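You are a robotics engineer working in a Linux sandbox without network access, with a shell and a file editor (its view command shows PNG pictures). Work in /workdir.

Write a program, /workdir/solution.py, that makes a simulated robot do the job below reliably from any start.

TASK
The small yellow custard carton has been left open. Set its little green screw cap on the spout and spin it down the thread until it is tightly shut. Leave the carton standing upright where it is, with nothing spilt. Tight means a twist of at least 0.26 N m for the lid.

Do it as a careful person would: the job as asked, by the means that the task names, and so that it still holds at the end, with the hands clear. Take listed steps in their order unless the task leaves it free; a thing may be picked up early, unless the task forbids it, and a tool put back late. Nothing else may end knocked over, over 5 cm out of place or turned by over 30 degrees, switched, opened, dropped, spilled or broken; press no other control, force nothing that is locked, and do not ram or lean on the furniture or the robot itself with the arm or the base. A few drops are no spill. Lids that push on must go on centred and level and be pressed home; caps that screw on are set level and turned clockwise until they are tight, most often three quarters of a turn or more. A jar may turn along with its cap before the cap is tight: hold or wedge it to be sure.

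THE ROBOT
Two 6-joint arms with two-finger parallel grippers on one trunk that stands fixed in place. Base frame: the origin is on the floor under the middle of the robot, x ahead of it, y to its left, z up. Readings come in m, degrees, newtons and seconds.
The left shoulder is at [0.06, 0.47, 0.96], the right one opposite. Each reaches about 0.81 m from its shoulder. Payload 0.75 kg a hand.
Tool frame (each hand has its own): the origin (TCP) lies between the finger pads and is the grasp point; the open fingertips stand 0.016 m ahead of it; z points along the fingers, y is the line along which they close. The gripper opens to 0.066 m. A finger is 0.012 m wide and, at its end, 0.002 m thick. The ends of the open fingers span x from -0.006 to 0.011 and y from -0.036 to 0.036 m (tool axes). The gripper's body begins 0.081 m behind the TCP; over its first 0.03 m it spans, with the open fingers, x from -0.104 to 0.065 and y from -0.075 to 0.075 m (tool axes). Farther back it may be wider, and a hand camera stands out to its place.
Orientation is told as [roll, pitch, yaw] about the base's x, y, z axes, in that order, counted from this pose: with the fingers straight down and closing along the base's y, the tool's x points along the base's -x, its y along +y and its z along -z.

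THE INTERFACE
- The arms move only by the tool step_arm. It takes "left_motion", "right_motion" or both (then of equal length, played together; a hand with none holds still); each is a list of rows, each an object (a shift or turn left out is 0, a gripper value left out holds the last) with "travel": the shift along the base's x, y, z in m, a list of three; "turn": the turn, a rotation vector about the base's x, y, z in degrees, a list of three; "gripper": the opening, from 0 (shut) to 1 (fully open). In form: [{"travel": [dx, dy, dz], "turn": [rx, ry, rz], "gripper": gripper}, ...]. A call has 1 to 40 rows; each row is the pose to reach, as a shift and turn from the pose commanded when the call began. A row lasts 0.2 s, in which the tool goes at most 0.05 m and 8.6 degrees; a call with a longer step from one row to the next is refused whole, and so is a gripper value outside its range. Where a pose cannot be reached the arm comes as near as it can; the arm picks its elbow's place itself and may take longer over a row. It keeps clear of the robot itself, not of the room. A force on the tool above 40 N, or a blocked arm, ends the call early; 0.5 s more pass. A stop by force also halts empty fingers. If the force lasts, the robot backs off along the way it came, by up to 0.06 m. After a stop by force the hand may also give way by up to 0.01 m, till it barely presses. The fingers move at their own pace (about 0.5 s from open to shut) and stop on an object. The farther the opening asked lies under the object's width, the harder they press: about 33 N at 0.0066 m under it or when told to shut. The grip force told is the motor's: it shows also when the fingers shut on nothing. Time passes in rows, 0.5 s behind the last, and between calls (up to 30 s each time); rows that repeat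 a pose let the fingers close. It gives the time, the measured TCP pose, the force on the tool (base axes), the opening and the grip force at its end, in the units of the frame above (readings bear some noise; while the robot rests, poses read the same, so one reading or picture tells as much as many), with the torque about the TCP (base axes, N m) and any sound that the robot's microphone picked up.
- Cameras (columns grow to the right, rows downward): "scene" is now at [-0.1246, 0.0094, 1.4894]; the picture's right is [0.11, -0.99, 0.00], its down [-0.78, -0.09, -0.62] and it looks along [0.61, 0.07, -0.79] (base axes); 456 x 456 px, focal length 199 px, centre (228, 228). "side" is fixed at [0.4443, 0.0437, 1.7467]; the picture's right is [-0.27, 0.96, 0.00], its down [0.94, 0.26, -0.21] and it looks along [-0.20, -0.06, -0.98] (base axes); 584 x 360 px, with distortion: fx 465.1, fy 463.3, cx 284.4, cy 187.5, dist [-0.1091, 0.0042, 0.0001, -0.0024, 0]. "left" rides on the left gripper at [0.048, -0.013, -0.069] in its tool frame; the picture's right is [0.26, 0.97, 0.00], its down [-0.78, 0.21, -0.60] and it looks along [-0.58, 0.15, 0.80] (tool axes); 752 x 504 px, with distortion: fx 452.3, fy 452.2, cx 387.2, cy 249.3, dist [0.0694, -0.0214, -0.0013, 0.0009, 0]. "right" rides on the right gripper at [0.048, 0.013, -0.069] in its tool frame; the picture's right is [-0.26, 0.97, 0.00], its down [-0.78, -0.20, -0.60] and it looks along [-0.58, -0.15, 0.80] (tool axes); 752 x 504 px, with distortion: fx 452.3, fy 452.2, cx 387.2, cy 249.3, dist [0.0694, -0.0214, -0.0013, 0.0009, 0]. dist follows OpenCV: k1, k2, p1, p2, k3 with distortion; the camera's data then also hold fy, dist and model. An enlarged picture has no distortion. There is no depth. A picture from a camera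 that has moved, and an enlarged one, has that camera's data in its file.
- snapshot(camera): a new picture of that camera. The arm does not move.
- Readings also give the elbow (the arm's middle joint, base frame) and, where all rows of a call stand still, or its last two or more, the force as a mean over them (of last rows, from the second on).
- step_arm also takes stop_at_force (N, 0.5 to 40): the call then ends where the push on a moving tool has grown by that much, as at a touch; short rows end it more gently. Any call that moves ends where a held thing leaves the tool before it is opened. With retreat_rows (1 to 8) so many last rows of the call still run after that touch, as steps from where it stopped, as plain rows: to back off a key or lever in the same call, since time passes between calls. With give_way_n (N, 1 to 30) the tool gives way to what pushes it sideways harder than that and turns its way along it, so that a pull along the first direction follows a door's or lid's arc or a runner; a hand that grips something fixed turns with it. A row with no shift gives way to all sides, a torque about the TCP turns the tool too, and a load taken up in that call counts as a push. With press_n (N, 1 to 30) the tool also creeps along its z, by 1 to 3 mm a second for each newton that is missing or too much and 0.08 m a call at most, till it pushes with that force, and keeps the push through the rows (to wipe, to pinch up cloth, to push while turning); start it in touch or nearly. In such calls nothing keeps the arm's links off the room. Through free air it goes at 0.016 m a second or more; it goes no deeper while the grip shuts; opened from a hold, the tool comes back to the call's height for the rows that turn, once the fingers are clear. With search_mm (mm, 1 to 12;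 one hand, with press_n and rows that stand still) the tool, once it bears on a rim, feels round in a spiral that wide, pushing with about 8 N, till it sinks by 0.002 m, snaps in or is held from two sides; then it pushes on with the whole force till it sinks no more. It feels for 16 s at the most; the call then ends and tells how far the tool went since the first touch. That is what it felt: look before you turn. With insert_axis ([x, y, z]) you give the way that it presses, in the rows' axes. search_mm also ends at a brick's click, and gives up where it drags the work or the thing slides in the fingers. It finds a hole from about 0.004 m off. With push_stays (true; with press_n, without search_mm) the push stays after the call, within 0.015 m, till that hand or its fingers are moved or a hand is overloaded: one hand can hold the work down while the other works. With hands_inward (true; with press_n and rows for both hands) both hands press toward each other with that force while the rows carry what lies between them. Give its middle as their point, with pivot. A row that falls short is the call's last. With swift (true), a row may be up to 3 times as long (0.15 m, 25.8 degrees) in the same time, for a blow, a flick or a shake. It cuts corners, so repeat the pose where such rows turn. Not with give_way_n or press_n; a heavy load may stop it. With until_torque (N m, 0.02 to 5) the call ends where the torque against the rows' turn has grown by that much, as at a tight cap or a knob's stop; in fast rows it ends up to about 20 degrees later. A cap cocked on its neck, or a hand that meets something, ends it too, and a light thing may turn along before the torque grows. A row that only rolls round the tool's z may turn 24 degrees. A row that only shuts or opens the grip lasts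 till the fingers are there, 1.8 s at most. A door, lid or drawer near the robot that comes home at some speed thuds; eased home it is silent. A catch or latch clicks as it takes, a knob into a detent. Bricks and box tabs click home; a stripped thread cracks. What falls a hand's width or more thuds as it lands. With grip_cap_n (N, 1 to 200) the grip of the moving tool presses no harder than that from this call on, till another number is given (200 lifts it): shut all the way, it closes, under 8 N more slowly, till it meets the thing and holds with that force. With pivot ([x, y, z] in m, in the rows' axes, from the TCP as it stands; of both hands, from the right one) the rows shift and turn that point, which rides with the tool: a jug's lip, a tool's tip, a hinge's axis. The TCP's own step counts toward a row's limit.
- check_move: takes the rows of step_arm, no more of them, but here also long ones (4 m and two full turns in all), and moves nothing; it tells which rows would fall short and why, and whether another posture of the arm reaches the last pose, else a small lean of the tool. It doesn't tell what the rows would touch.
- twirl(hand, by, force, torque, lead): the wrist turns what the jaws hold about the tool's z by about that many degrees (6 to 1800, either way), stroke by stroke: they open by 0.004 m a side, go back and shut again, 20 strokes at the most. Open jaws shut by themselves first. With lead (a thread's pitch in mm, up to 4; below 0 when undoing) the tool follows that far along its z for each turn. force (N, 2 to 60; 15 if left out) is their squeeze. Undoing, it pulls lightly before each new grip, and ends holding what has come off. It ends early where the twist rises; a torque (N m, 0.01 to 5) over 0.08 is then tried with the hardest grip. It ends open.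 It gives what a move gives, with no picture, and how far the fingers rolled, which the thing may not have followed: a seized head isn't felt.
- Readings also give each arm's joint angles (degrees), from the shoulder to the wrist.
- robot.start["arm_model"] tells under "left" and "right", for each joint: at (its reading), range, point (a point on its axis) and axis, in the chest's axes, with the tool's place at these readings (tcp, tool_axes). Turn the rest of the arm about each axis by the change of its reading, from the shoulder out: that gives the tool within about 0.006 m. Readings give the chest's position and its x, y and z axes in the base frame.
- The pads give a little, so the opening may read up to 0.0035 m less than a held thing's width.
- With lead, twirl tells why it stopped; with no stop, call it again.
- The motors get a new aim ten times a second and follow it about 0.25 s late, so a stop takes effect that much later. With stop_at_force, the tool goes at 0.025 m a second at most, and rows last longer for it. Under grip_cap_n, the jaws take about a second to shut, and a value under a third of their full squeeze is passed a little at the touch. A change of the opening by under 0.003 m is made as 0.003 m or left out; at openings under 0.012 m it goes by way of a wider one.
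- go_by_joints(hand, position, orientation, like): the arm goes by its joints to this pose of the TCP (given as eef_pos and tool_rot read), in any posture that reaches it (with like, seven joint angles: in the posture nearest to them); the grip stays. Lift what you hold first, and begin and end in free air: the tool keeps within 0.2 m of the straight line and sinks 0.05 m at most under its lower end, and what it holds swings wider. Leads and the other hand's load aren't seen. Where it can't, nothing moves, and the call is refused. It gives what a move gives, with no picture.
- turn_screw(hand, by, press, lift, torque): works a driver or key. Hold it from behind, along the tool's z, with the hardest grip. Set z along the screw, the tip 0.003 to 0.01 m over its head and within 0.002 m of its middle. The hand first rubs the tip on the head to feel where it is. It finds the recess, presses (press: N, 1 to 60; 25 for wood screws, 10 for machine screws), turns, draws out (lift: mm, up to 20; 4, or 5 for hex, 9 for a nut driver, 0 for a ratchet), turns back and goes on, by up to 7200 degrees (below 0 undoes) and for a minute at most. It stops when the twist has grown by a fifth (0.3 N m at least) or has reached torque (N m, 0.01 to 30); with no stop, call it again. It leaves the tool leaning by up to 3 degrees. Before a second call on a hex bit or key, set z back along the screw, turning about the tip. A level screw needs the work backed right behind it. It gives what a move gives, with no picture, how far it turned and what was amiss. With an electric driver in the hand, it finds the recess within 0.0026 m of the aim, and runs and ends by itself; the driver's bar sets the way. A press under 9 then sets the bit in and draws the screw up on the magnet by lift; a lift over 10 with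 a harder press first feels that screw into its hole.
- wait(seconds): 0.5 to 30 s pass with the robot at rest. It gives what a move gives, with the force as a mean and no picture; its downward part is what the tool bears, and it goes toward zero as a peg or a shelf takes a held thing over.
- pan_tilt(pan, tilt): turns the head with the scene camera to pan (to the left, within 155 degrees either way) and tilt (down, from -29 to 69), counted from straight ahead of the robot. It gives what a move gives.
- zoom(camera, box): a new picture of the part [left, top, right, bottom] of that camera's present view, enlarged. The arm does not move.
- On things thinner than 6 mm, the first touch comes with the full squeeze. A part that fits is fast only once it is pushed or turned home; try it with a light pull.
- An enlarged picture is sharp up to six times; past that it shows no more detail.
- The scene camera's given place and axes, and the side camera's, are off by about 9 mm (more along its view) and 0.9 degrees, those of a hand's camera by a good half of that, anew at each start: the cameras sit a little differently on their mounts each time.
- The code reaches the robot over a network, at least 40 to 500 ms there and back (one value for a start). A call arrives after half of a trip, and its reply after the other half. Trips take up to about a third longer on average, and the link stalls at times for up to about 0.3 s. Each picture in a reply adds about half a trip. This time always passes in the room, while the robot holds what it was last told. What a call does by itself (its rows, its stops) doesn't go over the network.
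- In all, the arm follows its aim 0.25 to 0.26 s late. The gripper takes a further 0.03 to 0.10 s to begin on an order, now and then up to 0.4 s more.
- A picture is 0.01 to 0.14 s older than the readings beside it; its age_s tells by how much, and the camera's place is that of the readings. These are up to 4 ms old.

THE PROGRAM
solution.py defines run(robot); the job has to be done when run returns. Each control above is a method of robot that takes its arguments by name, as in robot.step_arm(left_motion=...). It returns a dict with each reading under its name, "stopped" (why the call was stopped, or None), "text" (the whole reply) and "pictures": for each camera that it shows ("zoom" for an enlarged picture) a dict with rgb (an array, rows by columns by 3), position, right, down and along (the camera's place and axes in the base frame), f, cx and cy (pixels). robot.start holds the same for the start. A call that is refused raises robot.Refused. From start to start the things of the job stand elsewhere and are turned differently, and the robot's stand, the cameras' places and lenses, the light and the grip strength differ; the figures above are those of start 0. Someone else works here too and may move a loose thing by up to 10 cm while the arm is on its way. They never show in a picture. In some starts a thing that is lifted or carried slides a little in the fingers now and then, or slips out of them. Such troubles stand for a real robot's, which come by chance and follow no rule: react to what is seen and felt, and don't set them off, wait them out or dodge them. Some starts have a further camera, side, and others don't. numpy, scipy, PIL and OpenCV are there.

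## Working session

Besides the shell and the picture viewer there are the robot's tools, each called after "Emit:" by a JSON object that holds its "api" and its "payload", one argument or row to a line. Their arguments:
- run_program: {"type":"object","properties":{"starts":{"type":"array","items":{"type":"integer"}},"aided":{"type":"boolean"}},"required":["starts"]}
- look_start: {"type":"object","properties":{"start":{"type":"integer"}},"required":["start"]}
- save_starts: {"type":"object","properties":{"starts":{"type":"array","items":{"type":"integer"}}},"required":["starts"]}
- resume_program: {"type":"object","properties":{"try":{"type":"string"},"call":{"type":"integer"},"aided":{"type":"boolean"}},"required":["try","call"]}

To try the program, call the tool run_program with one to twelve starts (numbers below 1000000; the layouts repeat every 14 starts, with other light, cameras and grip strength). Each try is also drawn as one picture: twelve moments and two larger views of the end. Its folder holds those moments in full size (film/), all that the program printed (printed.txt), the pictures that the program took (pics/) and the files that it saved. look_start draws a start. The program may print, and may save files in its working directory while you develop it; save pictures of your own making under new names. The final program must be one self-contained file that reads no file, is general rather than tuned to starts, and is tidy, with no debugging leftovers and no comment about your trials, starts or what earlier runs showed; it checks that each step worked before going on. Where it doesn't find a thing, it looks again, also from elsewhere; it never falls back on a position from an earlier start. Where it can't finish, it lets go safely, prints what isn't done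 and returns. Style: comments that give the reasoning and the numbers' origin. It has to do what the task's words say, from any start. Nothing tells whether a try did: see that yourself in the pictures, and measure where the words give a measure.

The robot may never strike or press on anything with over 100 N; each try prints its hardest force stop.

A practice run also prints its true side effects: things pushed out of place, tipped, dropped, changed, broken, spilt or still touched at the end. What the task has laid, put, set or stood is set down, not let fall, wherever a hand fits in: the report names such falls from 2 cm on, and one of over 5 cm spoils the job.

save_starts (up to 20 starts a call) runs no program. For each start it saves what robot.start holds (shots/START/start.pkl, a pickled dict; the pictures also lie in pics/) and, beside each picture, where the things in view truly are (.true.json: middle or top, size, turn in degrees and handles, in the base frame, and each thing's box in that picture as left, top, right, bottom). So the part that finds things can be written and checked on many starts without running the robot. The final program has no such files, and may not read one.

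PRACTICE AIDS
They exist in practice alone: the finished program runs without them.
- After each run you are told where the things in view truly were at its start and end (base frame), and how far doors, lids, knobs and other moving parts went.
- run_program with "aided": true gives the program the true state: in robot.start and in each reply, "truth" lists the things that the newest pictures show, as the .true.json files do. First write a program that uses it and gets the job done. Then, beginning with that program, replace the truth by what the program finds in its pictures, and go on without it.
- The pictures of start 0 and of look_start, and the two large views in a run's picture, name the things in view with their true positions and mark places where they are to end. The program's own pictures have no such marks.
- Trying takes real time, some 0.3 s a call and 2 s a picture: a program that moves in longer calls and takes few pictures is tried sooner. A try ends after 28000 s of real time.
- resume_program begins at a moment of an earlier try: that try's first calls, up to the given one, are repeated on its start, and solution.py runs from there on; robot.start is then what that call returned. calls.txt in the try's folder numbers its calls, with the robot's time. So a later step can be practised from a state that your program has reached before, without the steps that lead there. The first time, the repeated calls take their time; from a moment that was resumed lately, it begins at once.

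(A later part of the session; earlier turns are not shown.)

Emit:
{"api": "run_program", "payload": {
  "starts": [7000,7015,7030,7045,7060,7075,7090,7105,7120,7135,7150,7165]
}}

```text
start 7000: the program ran to its end; ended at 271 s after 192 calls; force stops 0; side effects: none; picture: runs/029_start7000/film.png
truly, at the start (base frame, m): custard carton middle [0.43, 0.09, 0.956], turned -17.0 degrees; lid middle [0.41, -0.05, 0.895], turned 90.0 degrees; mug middle [0.61, 0.232, 1.294], turned -129.0 degrees; mug middle [0.609, 0.063, 1.294], turned -122.0 degrees; mug middle [0.613, 0.395, 1.294], turned -120.0 degrees; apple middle [0.66, 0.1, 0.92], turned 90.0 degrees; soup bowl middle [0.665, -0.107, 1.281], turned -89.0 degrees; apple middle [0.66, -0.1, 0.923], turned -170.0 degrees; apple middle [0.66, 0.0, 0.92], turned 140.0 degrees; fruit bowl middle [0.55, 0.5, 0.932], turned 90.0 degrees
truly, at the end (base frame, m): custard carton middle [0.428, 0.091, 0.956], turned -16.0 degrees; fruit bowl middle [0.55, 0.5, 0.932], turned 90.0 degrees; mug middle [0.613, 0.395, 1.294], turned -120.0 degrees; lid middle [0.428, 0.091, 1.021], turned 134.0 degrees; mug middle [0.61, 0.232, 1.294], turned -129.0 degrees; soup bowl middle [0.668, -0.308, 1.281], turned -90.0 degrees; dresser top drawer middle [0.482, -0.292, 0.739], slid to 0.0 (shut 0.0, open 0.3)
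truly, parts that move: dresser top drawer slides from 0 (shut) to 300 (open) mm: 0 at the start, 0 to 0 on the way, 0 at the end; dresser third drawer slides from 0 (shut) to 300 (open) mm: 0 at the start, 0 to 0 on the way, 0 at the end
The cap sits 4.6 mm deep on the spout.
The cap is 7.5 mm deep and takes a twist of 0.49 N m.
The cap is 7.6 mm deep and takes a twist of 0.61 N m.
The carton is tightly shut.

start 7015: the program ran to its end; ended at 429 s after 252 calls; force stops 0; side effects: none; picture: runs/029_start7015/film.png
truly, at the start (base frame, m): custard carton middle [0.527, -0.032, 0.956], turned 173.0 degrees; lid middle [0.46, -0.05, 0.895], turned 90.0 degrees; mug middle [0.659, 0.063, 1.294], turned -122.0 degrees
truly, at the end (base frame, m): custard carton middle [0.532, -0.035, 0.956], turned 170.0 degrees; fruit bowl middle [0.6, 0.5, 0.932], turned 90.0 degrees; mug middle [0.663, 0.395, 1.294], turned -120.0 degrees; mug middle [0.66, 0.231, 1.294], turned -129.0 degrees
truly, parts that move: dresser top drawer slides from 0 (shut) to 300 (open) mm: 0 at the start, 0 to 0 on the way, 0 at the end; dresser third drawer slides from 0 (shut) to 300 (open) mm: 0 at the start, 0 to 0 on the way, 0 at the end
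The cap sits 4.6 mm deep on the spout.
The cap is 7.6 mm deep and takes a twist of 0.49 N m.
The cap is 7.6 mm deep and takes a twist of 0.39 N m.
The cap is 7.6 mm deep and takes a twist of 0.53 N m.
The carton is tightly shut.

start 7030: the program ran to its end; ended at 202 s after 147 calls; force stops 0; side effects: none; picture: runs/029_start7030/film.png
truly, at the start (base frame, m): custard carton middle [0.439, 0.1, 0.956], turned 89.0 degrees; lid middle [0.41, -0.05, 0.895], turned 90.0 degrees; mug middle [0.609, 0.063, 1.294], turned -122.0 degrees; soup bowl middle [0.665, -0.107, 1.281], turned -89.0 degrees; fruit bowl middle [0.55, 0.5, 0.932], turned 90.0 degrees; apple middle [0.66, -0.1, 0.923], turned -170.0 degrees; apple middle [0.66, 0.0, 0.92], turned 140.0 degrees
truly, at the end (base frame, m): custard carton middle [0.437, 0.102, 0.956], turned 90.0 degrees; fruit bowl middle [0.55, 0.5, 0.932], turned 90.0 degrees; mug middle [0.613, 0.395, 1.294], turned -120.0 degrees; lid middle [0.437, 0.102, 1.021], turned 165.0 degrees; mug middle [0.61, 0.232, 1.294], turned -129.0 degrees; soup bowl middle [0.668, -0.308, 1.281], turned -90.0 degrees; dresser top drawer middle [0.482, -0.292, 0.739], slid to 0.0 (shut 0.0, open 0.3)
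truly, parts that move: dresser top drawer slides from 0 (shut) to 300 (open) mm: 0 at the start, 0 to 0 on the way, 0 at the end; dresser third drawer slides from 0 (shut) to 300 (open) mm: 0 at the start, 0 to 0 on the way, 0 at the end
The cap sits 4.6 mm deep on the spout.
The cap is 5.6 mm deep and takes a twist of 0.00 N m.
The cap is 6.3 mm deep and takes a twist of 0.00 N m.
The cap is 7.0 mm deep and takes a twist of 0.01 N m.
The cap is 7.5 mm deep and takes a twist of 0.35 N m.
The cap is 7.6 mm deep and takes a twist of 0.48 N m.
The carton is tightly shut.

start 7045: the program ran to its end; ended at 287 s after 195 calls; force stops 0; side effects: none; picture: runs/029_start7045/film.png
truly, at the start (base frame, m): custard carton middle [0.453, 0.124, 0.956], turned -63.0 degrees; lid middle [0.41, -0.1, 0.895], turned 90.0 degrees; mug middle [0.61, 0.181, 1.294], turned -129.0 degrees; mug middle [0.613, 0.345, 1.294], turned -120.0 degrees; mug middle [0.609, 0.013, 1.294], turned -122.0 degrees; fruit bowl middle [0.55, 0.45, 0.932], turned 90.0 degrees; soup bowl middle [0.664, -0.157, 1.281], turned -89.0 degrees; apple middle [0.66, -0.15, 0.923], turned -170.0 degrees; apple middle [0.66, -0.05, 0.92], turned 140.0 degrees; apple middle [0.66, 0.05, 0.92], turned 90.0 degrees
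truly, at the end (base frame, m): custard carton middle [0.449, 0.122, 0.956], turned -62.0 degrees; fruit bowl middle [0.55, 0.45, 0.932], turned 90.0 degrees; lid middle [0.449, 0.122, 1.021], turned -161.0 degrees; mug middle [0.613, 0.345, 1.294], turned -120.0 degrees; soup bowl middle [0.668, -0.358, 1.281], turned -90.0 degrees; dresser top drawer middle [0.482, -0.342, 0.739], slid to 0.0 (shut 0.0, open 0.3); mug middle [0.61, 0.181, 1.294], turned -129.0 degrees; cake plate middle [0.681, 0.572, 1.26], turned -81.0 degrees; cake plate middle [0.681, 0.572, 1.269], turned -58.0 degrees; cake plate middle [0.681, 0.572, 1.279], turned -35.0 degrees; apple middle [0.66, -0.25, 0.92], turned -120.0 degrees; cake plate middle [0.681, 0.572, 1.288], turned -12.0 degrees; cake plate middle [0.681, 0.572, 1.297], turned 11.0 degrees
truly, parts that move: dresser top drawer slides from 0 (shut) to 300 (open) mm: 0 at the start, 0 to 0 on the way, 0 at the end; dresser third drawer slides from 0 (shut) to 300 (open) mm: 0 at the start, 0 to 0 on the way, 0 at the end
The cap sits 4.7 mm deep on the spout.
The cap is 6.8 mm deep and takes a twist of 0.00 N m.
The cap is 7.5 mm deep and takes a twist of 0.38 N m.
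The cap is 7.6 mm deep and takes a twist of 0.44 N m.
The carton is tightly shut.

start 7060: the program ran to its end; ended at 209 s after 150 calls; force stops 0; side effects: none; picture: runs/029_start7060/film.png
truly, at the start (base frame, m): custard carton middle [0.473, 0.087, 0.956], turned -82.0 degrees; lid middle [0.41, -0.05, 0.895], turned 90.0 degrees; mug middle [0.609, 0.063, 1.294], turned -122.0 degrees; mug middle [0.61, 0.231, 1.294], turned -129.0 degrees; soup bowl middle [0.664, -0.107, 1.281], turned -89.0 degrees; apple middle [0.66, -0.1, 0.923], turned -170.0 degrees
truly, at the end (base frame, m): custard carton middle [0.471, 0.09, 0.956], turned -85.0 degrees; fruit bowl middle [0.55, 0.5, 0.932], turned 90.0 degrees; mug middle [0.613, 0.395, 1.294], turned -120.0 degrees; lid middle [0.471, 0.09, 1.021], turned 170.0 degrees; mug middle [0.61, 0.231, 1.294], turned -129.0 degrees; soup bowl middle [0.668, -0.308, 1.281], turned -90.0 degrees; dresser top drawer middle [0.482, -0.292, 0.739], slid to 0.0 (shut 0.0, open 0.3)
truly, parts that move: dresser top drawer slides from 0 (shut) to 300 (open) mm: 0 at the start, 0 to 0 on the way, 0 at the end; dresser third drawer slides from 0 (shut) to 300 (open) mm: 0 at the start, 0 to 0 on the way, 0 at the end
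The cap sits 4.7 mm deep on the spout.
The cap is 5.4 mm deep and takes a twist of 0.00 N m.
The cap is 6.3 mm deep and takes a twist of 0.01 N m.
The cap is 6.8 mm deep and takes a twist of 0.00 N m.
The cap is 7.6 mm deep and takes a twist of 0.50 N m.
The cap is 7.5 mm deep and takes a twist of 0.42 N m.
The carton is tightly shut.

start 7075: the program ran to its end; ended at 290 s after 202 calls; force stops 0; side effects: none; picture: runs/029_start7075/film.png
truly, at the start (base frame, m): custard carton middle [0.437, 0.167, 0.956], turned 127.0 degrees; lid middle [0.41, -0.1, 0.895], turned 90.0 degrees; mug middle [0.61, 0.182, 1.294], turned -129.0 degrees; mug middle [0.609, 0.013, 1.294], turned -122.0 degrees; mug middle [0.613, 0.345, 1.294], turned -120.0 degrees; soup bowl middle [0.665, -0.157, 1.281], turned -89.0 degrees; fruit bowl middle [0.55, 0.45, 0.932], turned 90.0 degrees; apple middle [0.66, 0.05, 0.92], turned 90.0 degrees; apple middle [0.66, -0.05, 0.92], turned 140.0 degrees; apple middle [0.66, -0.15, 0.923], turned -170.0 degrees
truly, at the end (base frame, m): custard carton middle [0.431, 0.164, 0.956], turned 127.0 degrees; lid middle [0.431, 0.164, 1.021], turned -162.0 degrees; fruit bowl middle [0.55, 0.45, 0.932], turned 90.0 degrees; mug middle [0.613, 0.345, 1.294], turned -120.0 degrees; soup bowl middle [0.668, -0.358, 1.281], turned -90.0 degrees; dresser top drawer middle [0.482, -0.342, 0.739], slid to 0.0 (shut 0.0, open 0.3); mug middle [0.61, 0.182, 1.294], turned -129.0 degrees; cake plate middle [0.681, 0.573, 1.26], turned -81.0 degrees; cake plate middle [0.681, 0.573, 1.269], turned -58.0 degrees; cake plate middle [0.681, 0.573, 1.279], turned -35.0 degrees; apple middle [0.66, -0.25, 0.92], turned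 -120.0 degrees; cake plate middle [0.681, 0.573, 1.288], turned -12.0 degrees; cake plate middle [0.681, 0.573, 1.297], turned 11.0 degrees
truly, parts that move: dresser top drawer slides from 0 (shut) to 300 (open) mm: 0 at the start, 0 to 0 on the way, 0 at the end; dresser third drawer slides from 0 (shut) to 300 (open) mm: 0 at the start, 0 to 0 on the way, 0 at the end
The cap sits 4.6 mm deep on the spout.
The cap is 7.6 mm deep and takes a twist of 0.54 N m.
The cap is 7.6 mm deep and takes a twist of 0.50 N m.
The carton is tightly shut.

start 7090: the program ran to its end; ended at 290 s after 163 calls; force stops 0; side effects: none; picture: runs/029_start7090/film.png
truly, at the start (base frame, m): custard carton middle [0.485, 0.07, 0.956], turned -48.0 degrees; lid middle [0.41, -0.05, 0.895], turned 90.0 degrees; mug middle [0.609, 0.063, 1.294], turned -122.0 degrees; mug middle [0.61, 0.231, 1.294], turned -129.0 degrees; soup bowl middle [0.664, -0.107, 1.281], turned -89.0 degrees; apple middle [0.66, -0.1, 0.923], turned -170.0 degrees; apple middle [0.66, 0.0, 0.92], turned 140.0 degrees
truly, at the end (base frame, m): custard carton middle [0.472, 0.077, 0.956], turned -48.0 degrees; fruit bowl middle [0.55, 0.5, 0.932], turned 90.0 degrees; mug middle [0.613, 0.395, 1.294], turned -120.0 degrees; mug middle [0.61, 0.231, 1.294], turned -129.0 degrees; lid middle [0.472, 0.077, 1.021], turned 176.0 degrees; soup bowl middle [0.668, -0.308, 1.281], turned -90.0 degrees; dresser top drawer middle [0.482, -0.292, 0.739], slid to 0.0 (shut 0.0, open 0.3)
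truly, parts that move: dresser top drawer slides from 0 (shut) to 300 (open) mm: 0 at the start, 0 to 0 on the way, 0 at the end; dresser third drawer slides from 0 (shut) to 300 (open) mm: 0 at the start, 0 to 0 on the way, 0 at the end
The cap sits 4.6 mm deep on the spout.
The cap is 7.3 mm deep and takes a twist of 0.08 N m.
The cap is 7.5 mm deep and takes a twist of 0.31 N m.
The carton is tightly shut.

start 7105: the program ran to its end; ended at 328 s after 216 calls; force stops 0; side effects: none; picture: runs/029_start7105/film.png
truly, at the start (base frame, m): custard carton middle [0.393, 0.188, 0.956], turned -1.0 degrees; mug middle [0.61, 0.281, 1.294], turned -129.0 degrees; lid middle [0.41, 0.0, 0.895], turned 90.0 degrees; mug middle [0.609, 0.113, 1.294], turned -122.0 degrees; mug middle [0.613, 0.445, 1.294], turned -120.0 degrees; fruit bowl middle [0.55, 0.55, 0.932], turned 90.0 degrees; apple middle [0.66, 0.15, 0.92], turned 90.0 degrees; soup bowl middle [0.668, -0.258, 1.281], turned -90.0 degrees
truly, at the end (base frame, m): custard carton middle [0.388, 0.189, 0.956], turned -3.0 degrees; lid middle [0.388, 0.189, 1.021], turned 177.0 degrees; fruit bowl middle [0.55, 0.55, 0.932], turned 90.0 degrees; mug middle [0.613, 0.445, 1.294], turned -120.0 degrees; mug middle [0.61, 0.281, 1.294], turned -129.0 degrees; soup bowl middle [0.668, -0.258, 1.281], turned -90.0 degrees
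truly, parts that move: dresser top drawer slides from 0 (shut) to 300 (open) mm: 0 at the start, 0 to 0 on the way, 0 at the end; dresser third drawer slides from 0 (shut) to 300 (open) mm: 0 at the start, 0 to 0 on the way, 0 at the end
The cap sits 4.7 mm deep on the spout.
The cap is 7.7 mm deep and takes a twist of 0.40 N m.
The cap is 7.6 mm deep and takes a twist of 0.65 N m.
The carton is tightly shut.

start 7120: the program ran to its end; ended at 352 s after 219 calls; force stops 0; side effects: none; picture: runs/029_start7120/film.png
truly, at the start (base frame, m): custard carton middle [0.426, 0.192, 0.956], turned -173.0 degrees; mug middle [0.61, 0.181, 1.294], turned -129.0 degrees; mug middle [0.613, 0.345, 1.294], turned -120.0 degrees; soup bowl middle [0.668, -0.358, 1.281], turned -90.0 degrees; lid middle [0.41, -0.1, 0.895], turned 90.0 degrees; mug middle [0.609, 0.013, 1.294], turned -122.0 degrees; fruit bowl middle [0.55, 0.45, 0.932], turned 90.0 degrees
truly, at the end (base frame, m): custard carton middle [0.426, 0.191, 0.956], turned -171.0 degrees; lid middle [0.426, 0.191, 1.021], turned -157.0 degrees; fruit bowl middle [0.55, 0.45, 0.932], turned 90.0 degrees; mug middle [0.613, 0.345, 1.294], turned -120.0 degrees; soup bowl middle [0.668, -0.358, 1.281], turned -90.0 degrees; mug middle [0.61, 0.181, 1.294], turned -129.0 degrees; dresser top drawer middle [0.482, -0.342, 0.739], slid to 0.0 (shut 0.0, open 0.3); cake plate middle [0.681, 0.572, 1.26], turned -81.0 degrees; cake plate middle [0.681, 0.572, 1.269], turned -58.0 degrees; cake plate middle [0.681, 0.572, 1.279], turned -35.0 degrees; cake plate middle [0.681, 0.572, 1.288], turned -12.0 degrees; apple middle [0.66, -0.25, 0.92], turned -120.0 degrees; cake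 plate middle [0.681, 0.572, 1.297], turned 11.0 degrees
truly, parts that move: dresser top drawer slides from 0 (shut) to 300 (open) mm: 0 at the start, 0 to 0 on the way, 0 at the end; dresser third drawer slides from 0 (shut) to 300 (open) mm: 0 at the start, 0 to 0 on the way, 0 at the end
The cap sits 4.7 mm deep on the spout.
The cap is 7.6 mm deep and takes a twist of 0.53 N m.
The cap is 7.5 mm deep and takes a twist of 0.49 N m.
The carton is tightly shut.

start 7135: the program ran to its end; ended at 264 s after 196 calls; force stops 0; side effects: none; picture: runs/029_start7135/film.png
truly, at the start (base frame, m): custard carton middle [0.544, 0.113, 0.956], turned -82.0 degrees; lid middle [0.41, 0.05, 0.895], turned 90.0 degrees; mug middle [0.609, 0.163, 1.294], turned -122.0 degrees; mug middle [0.61, 0.331, 1.294], turned -129.0 degrees; apple middle [0.66, 0.2, 0.92], turned 90.0 degrees; apple middle [0.66, 0.1, 0.92], turned 140.0 degrees; soup bowl middle [0.664, -0.007, 1.281], turned -89.0 degrees; apple middle [0.66, 0.0, 0.923], turned -170.0 degrees
truly, at the end (base frame, m): custard carton middle [0.544, 0.116, 0.956], turned -79.0 degrees; mug middle [0.61, 0.331, 1.294], turned -129.0 degrees; mug middle [0.613, 0.495, 1.294], turned -120.0 degrees; fruit bowl middle [0.55, 0.6, 0.932], turned 90.0 degrees; lid middle [0.544, 0.116, 1.021], turned -108.0 degrees; mug middle [0.609, 0.163, 1.294], turned -122.0 degrees
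truly, parts that move: dresser top drawer slides from 0 (shut) to 300 (open) mm: 0 at the start, 0 to 0 on the way, 0 at the end; dresser third drawer slides from 0 (shut) to 300 (open) mm: 0 at the start, 0 to 0 on the way, 0 at the end
The cap sits 4.6 mm deep on the spout.
The cap is 6.0 mm deep and takes a twist of 0.06 N m.
The cap is 6.8 mm deep and takes a twist of 0.07 N m.
The cap is 7.5 mm deep and takes a twist of 0.40 N m.
The cap is 7.5 mm deep and takes a twist of 0.64 N m.
The carton is tightly shut.

start 7150: the program ran to its end; ended at 240 s after 162 calls; force stops 0; side effects: none; picture: runs/029_start7150/film.png
truly, at the start (base frame, m): custard carton middle [0.448, 0.122, 0.956], turned 57.0 degrees; lid middle [0.46, 0.0, 0.895], turned 90.0 degrees; mug middle [0.659, 0.113, 1.294], turned -122.0 degrees; mug middle [0.66, 0.281, 1.294], turned -129.0 degrees
truly, at the end (base frame, m): custard carton middle [0.446, 0.124, 0.956], turned 53.0 degrees; lid middle [0.446, 0.124, 1.021], turned 164.0 degrees; fruit bowl middle [0.6, 0.55, 0.932], turned 90.0 degrees; mug middle [0.663, 0.445, 1.294], turned -120.0 degrees; mug middle [0.66, 0.281, 1.294], turned -129.0 degrees
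truly, parts that move: dresser top drawer slides from 0 (shut) to 300 (open) mm: 0 at the start, 0 to 0 on the way, 0 at the end; dresser third drawer slides from 0 (shut) to 300 (open) mm: 0 at the start, 0 to 0 on the way, 0 at the end
The cap sits 4.7 mm deep on the spout.
The cap is 5.5 mm deep and takes a twist of 0.00 N m.
The cap is 6.4 mm deep and takes a twist of 0.03 N m.
The cap is 7.0 mm deep and takes a twist of 0.06 N m.
The cap is 7.5 mm deep and takes a twist of 0.42 N m.
The cap is 7.5 mm deep and takes a twist of 0.48 N m.
The carton is tightly shut.

start 7165: the program ran to its end; ended at 312 s after 222 calls; force stops 0; side effects: none; picture: runs/029_start7165/film.png
truly, at the start (base frame, m): custard carton middle [0.408, 0.185, 0.956], turned -4.0 degrees; mug middle [0.61, 0.281, 1.294], turned -129.0 degrees; mug middle [0.609, 0.113, 1.294], turned -122.0 degrees; mug middle [0.613, 0.445, 1.294], turned -120.0 degrees; lid middle [0.41, 0.0, 0.895], turned 90.0 degrees; fruit bowl middle [0.55, 0.55, 0.932], turned 90.0 degrees; apple middle [0.66, 0.15, 0.92], turned 90.0 degrees; soup bowl middle [0.668, -0.258, 1.281], turned -90.0 degrees; mug middle [0.731, 0.278, 1.294], turned -127.0 degrees
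truly, at the end (base frame, m): custard carton middle [0.407, 0.182, 0.956], turned -5.0 degrees; lid middle [0.407, 0.182, 1.021], turned -158.0 degrees; fruit bowl middle [0.55, 0.55, 0.932], turned 90.0 degrees; mug middle [0.613, 0.445, 1.294], turned -120.0 degrees; mug middle [0.61, 0.281, 1.294], turned -129.0 degrees; soup bowl middle [0.668, -0.258, 1.281], turned -90.0 degrees
truly, parts that move: dresser top drawer slides from 0 (shut) to 300 (open) mm: 0 at the start, 0 to 0 on the way, 0 at the end; dresser third drawer slides from 0 (shut) to 300 (open) mm: 0 at the start, 0 to 0 on the way, 0 at the end
The cap sits 4.7 mm deep on the spout.
The cap is 7.6 mm deep and takes a twist of 0.51 N m.
The cap is 7.6 mm deep and takes a twist of 0.60 N m.
The carton is tightly shut.
```

```bash
cd /workdir; python3 near.py 029; awk '/hold_carton/{f=1} f' runs/029_start7090/trace.txt | grep -E 'turn_cap|follow|grip|>>>|yaw' | cut -c1-150 | head -32
```

```text
7000 L0 192 calls; minq {'carton': (0.8, 0), 'cap': (0.75, 0), 'spout': (0.68, 0), 'capped': (0.51, 0), 'label': (0.71, 0)} spoutlooks 3 hz [1020, 1021, 1022] tiltspan 2.2 gaps [] bigerr [] 
     7.5/.49 7.6/.61
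7015 L1 252 calls; minq {'carton': (0.69, 0), 'cap': (0.87, 0), 'spout': (0.72, 0), 'capped': (0.57, 0), 'label': (0.71, 0)} spoutlooks 3 hz [1021, 1022, 1022] tiltspan 3.2 gaps [] bigerr [] 
     7.6/.49 7.6/.39 7.6/.53
7030 L2 147 calls; minq {'carton': (0.63, 0), 'cap': (0.89, 0), 'spout': (0.74, 0), 'capped': (0.61, 0), 'label': (0.87, 0)} spoutlooks 3 hz [1045, 1048, 1043] tiltspan 3.5 gaps [] bigerr [] 
     6.3/.00 7.0/.01 7.5/.35 7.6/.48
7045 L3 195 calls; minq {'carton': (0.6, 0), 'cap': (0.79, 0), 'spout': (0.83, 0), 'capped': (0.52, 0), 'label': (0.81, 0)} spoutlooks 5 hz [1036, 1035, 1033] tiltspan 2.5 gaps [] bigerr [] 
     6.8/.00 7.5/.38 7.6/.44
7060 L4 150 calls; minq {'carton': (0.76, 0), 'cap': (0.76, 0), 'spout': (0.75, 0), 'capped': (0.61, 0), 'label': (0.77, 0)} spoutlooks 3 hz [1036, 1035, 1034] tiltspan 2.3 gaps [] bigerr [] 
     6.3/.01 6.8/.00 7.6/.50 7.5/.42
7075 L5 202 calls; minq {'carton': (0.58, 0), 'cap': (0.9, 0), 'spout': (0.69, 0), 'capped': (0.57, 0), 'label': (0.97, 0)} spoutlooks 3 hz [1024, 1023, 1023] tiltspan 2.2 gaps [] bigerr [] 
     7.6/.54 7.6/.50
7090 L6 163 calls; minq {'carton': (0.75, 0), 'cap': (0.76, 0), 'spout': (0.77, 0), 'capped': (0.58, 0), 'label': (0.8, 0)} spoutlooks 3 hz [1017, 1018, 1018] tiltspan 2.2 gaps [] bigerr [] 
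     7.3/.08 7.5/.31
7105 L7 216 calls; minq {'carton': (0.73, 0), 'cap': (0.81, 0), 'spout': (0.78, 0), 'capped': (0.58, 0), 'label': (0.74, 0)} spoutlooks 3 hz [1030, 1030, 1029] tiltspan 3.0 gaps [25.1] bigerr [] 
     7.7/.40 7.6/.65
7120 L8 219 calls; minq {'carton': (0.69, 0), 'cap': (0.85, 0), 'spout': (0.7, 0), 'capped': (0.58, 0), 'label': (0.97, 0)} spoutlooks 3 hz [1039, 1038, 1036] tiltspan 2.0 gaps [] bigerr [] 
     7.6/.53 7.5/.49
7135 L9 196 calls; minq {'carton': (0.7, 0), 'cap': (0.79, 0), 'spout': (0.67, 0), 'capped': (0.6, 0), 'label': (0.8, 0)} spoutlooks 3 hz [1025, 1025, 1026] tiltspan 4.7 gaps [] bigerr [] 
     6.0/.06 6.8/.07 7.5/.40 7.5/.64
7150 L10 162 calls; minq {'carton': (0.75, 0), 'cap': (0.74, 0), 'spout': (0.8, 0), 'capped': (0.66, 0), 'label': (0.95, 0)} spoutlooks 3 hz [1021, 1022, 1023] tiltspan 0.9 gaps [] bigerr [] 
     6.4/.03 7.0/.06 7.5/.42 7.5/.48
7165 L11 222 calls; minq {'carton': (0.69, 0), 'cap': (0.7, 0), 'spout': (0.77, 0), 'capped': (0.67, 0), 'label': (0.74, 0)} spoutlooks 3 hz [1037, 1036, 1034] tiltspan 3.9 gaps [] bigerr [] 
     7.6/.51 7.6/.60
84     yaw 107
85   R grip [ 294.5 -422.4 1130.4] [20 26  1] gap 66.0 eff [-0.4 -0.5 -1.1  0.1  0.3] 0.05 tz -0.04 
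88     locate_label q0.93 [ 462.1   75.7 1016.6] [ 0.4 -0.8] yaw -67  
90     locate_label q0.86 [ 464.4   81.7 1017.7] [-0.   0.4] yaw -70  
92     locate_label q0.80 [ 466.6   83.9 1018.2] [-0.5  1.4] yaw -71  
94   R grip [472.3  60.1 986. ] [111  86 -10] gap 48.0 eff [-0.4  0.5 -0.6 -0.2  0.2] -0.09 tz -0.28 
96     yaw 107
96 == turn_cap -8.0 -78.0 35
98     yaw 109
100     yaw 109
102     yaw 109
113   L grip [ 476.8   86.5 1033.5] [-9 33  2] gap 26.1 eff [-0.2  1.  -0.1 -0.   0.1] 0.00 tz -0.04 
114   L follow [ 474.3   83.3 1033.5] [-76  32  -3] gap 26.1 eff [-0.5  4.7  1.1  0.4  0.8] 0.16 tz 0.34 
115   L follow [ 474.4   83.2 1033.3] [-76  32  -3] gap 26.1 eff [-0.4  0.8 -0.1  0.   0.3] 0.00 tz 0.12 
116   L grip [ 475.5   84.9 1032.5] [-76  32  -3] gap 46.2 eff [-0.1 -0.9  0.1  0.   0.1] -0.04 tz 0.07 
119     yaw 107
119 >>> The cap is 7.3 mm deep and takes a twist of 0.08 N m.
119 == turn_cap -8.0 -78.0 35
121     yaw 108
123     yaw 108
125     yaw 109
129   L grip [ 476.9   86.6 1030.9] [-10  33   2] gap 26.1 eff [-0.5  1.2  1.9 -0.1 -0.5] -0.03 tz 0.20 
130   L follow [ 474.    84.2 1030.9] [-74  32  -5] gap 25.8 eff [-0.5  4.7  0.9  0.1  0.6] -0.32 tz 0.59 
131   L follow [ 474.    84.2 1030.8] [-74  32  -5] gap 25.8 eff [-0.5 -0.5 -0.1 -0.3  0.1] -0.50 tz 0.44 
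132   L grip [ 473.4   84.9 1030.2] [-76  32  -4] gap 46.8 eff [-0.6 -0.1 -1.8  0.1  0.4] 0.05 tz 0.15 
135     yaw 98
135 >>> The cap is 7.5 mm deep and takes a twist of 0.31 N m.
136   R grip [470.7  61.3 987.2] [106  87  -4] gap 66.0 eff [-0.3 -0.7 -0.4  0.   0.2] 0.01 tz -0.18 
139 == turn_cap -42.0 -8.0 35
141     yaw 98
143     yaw 99
145     yaw 100
```

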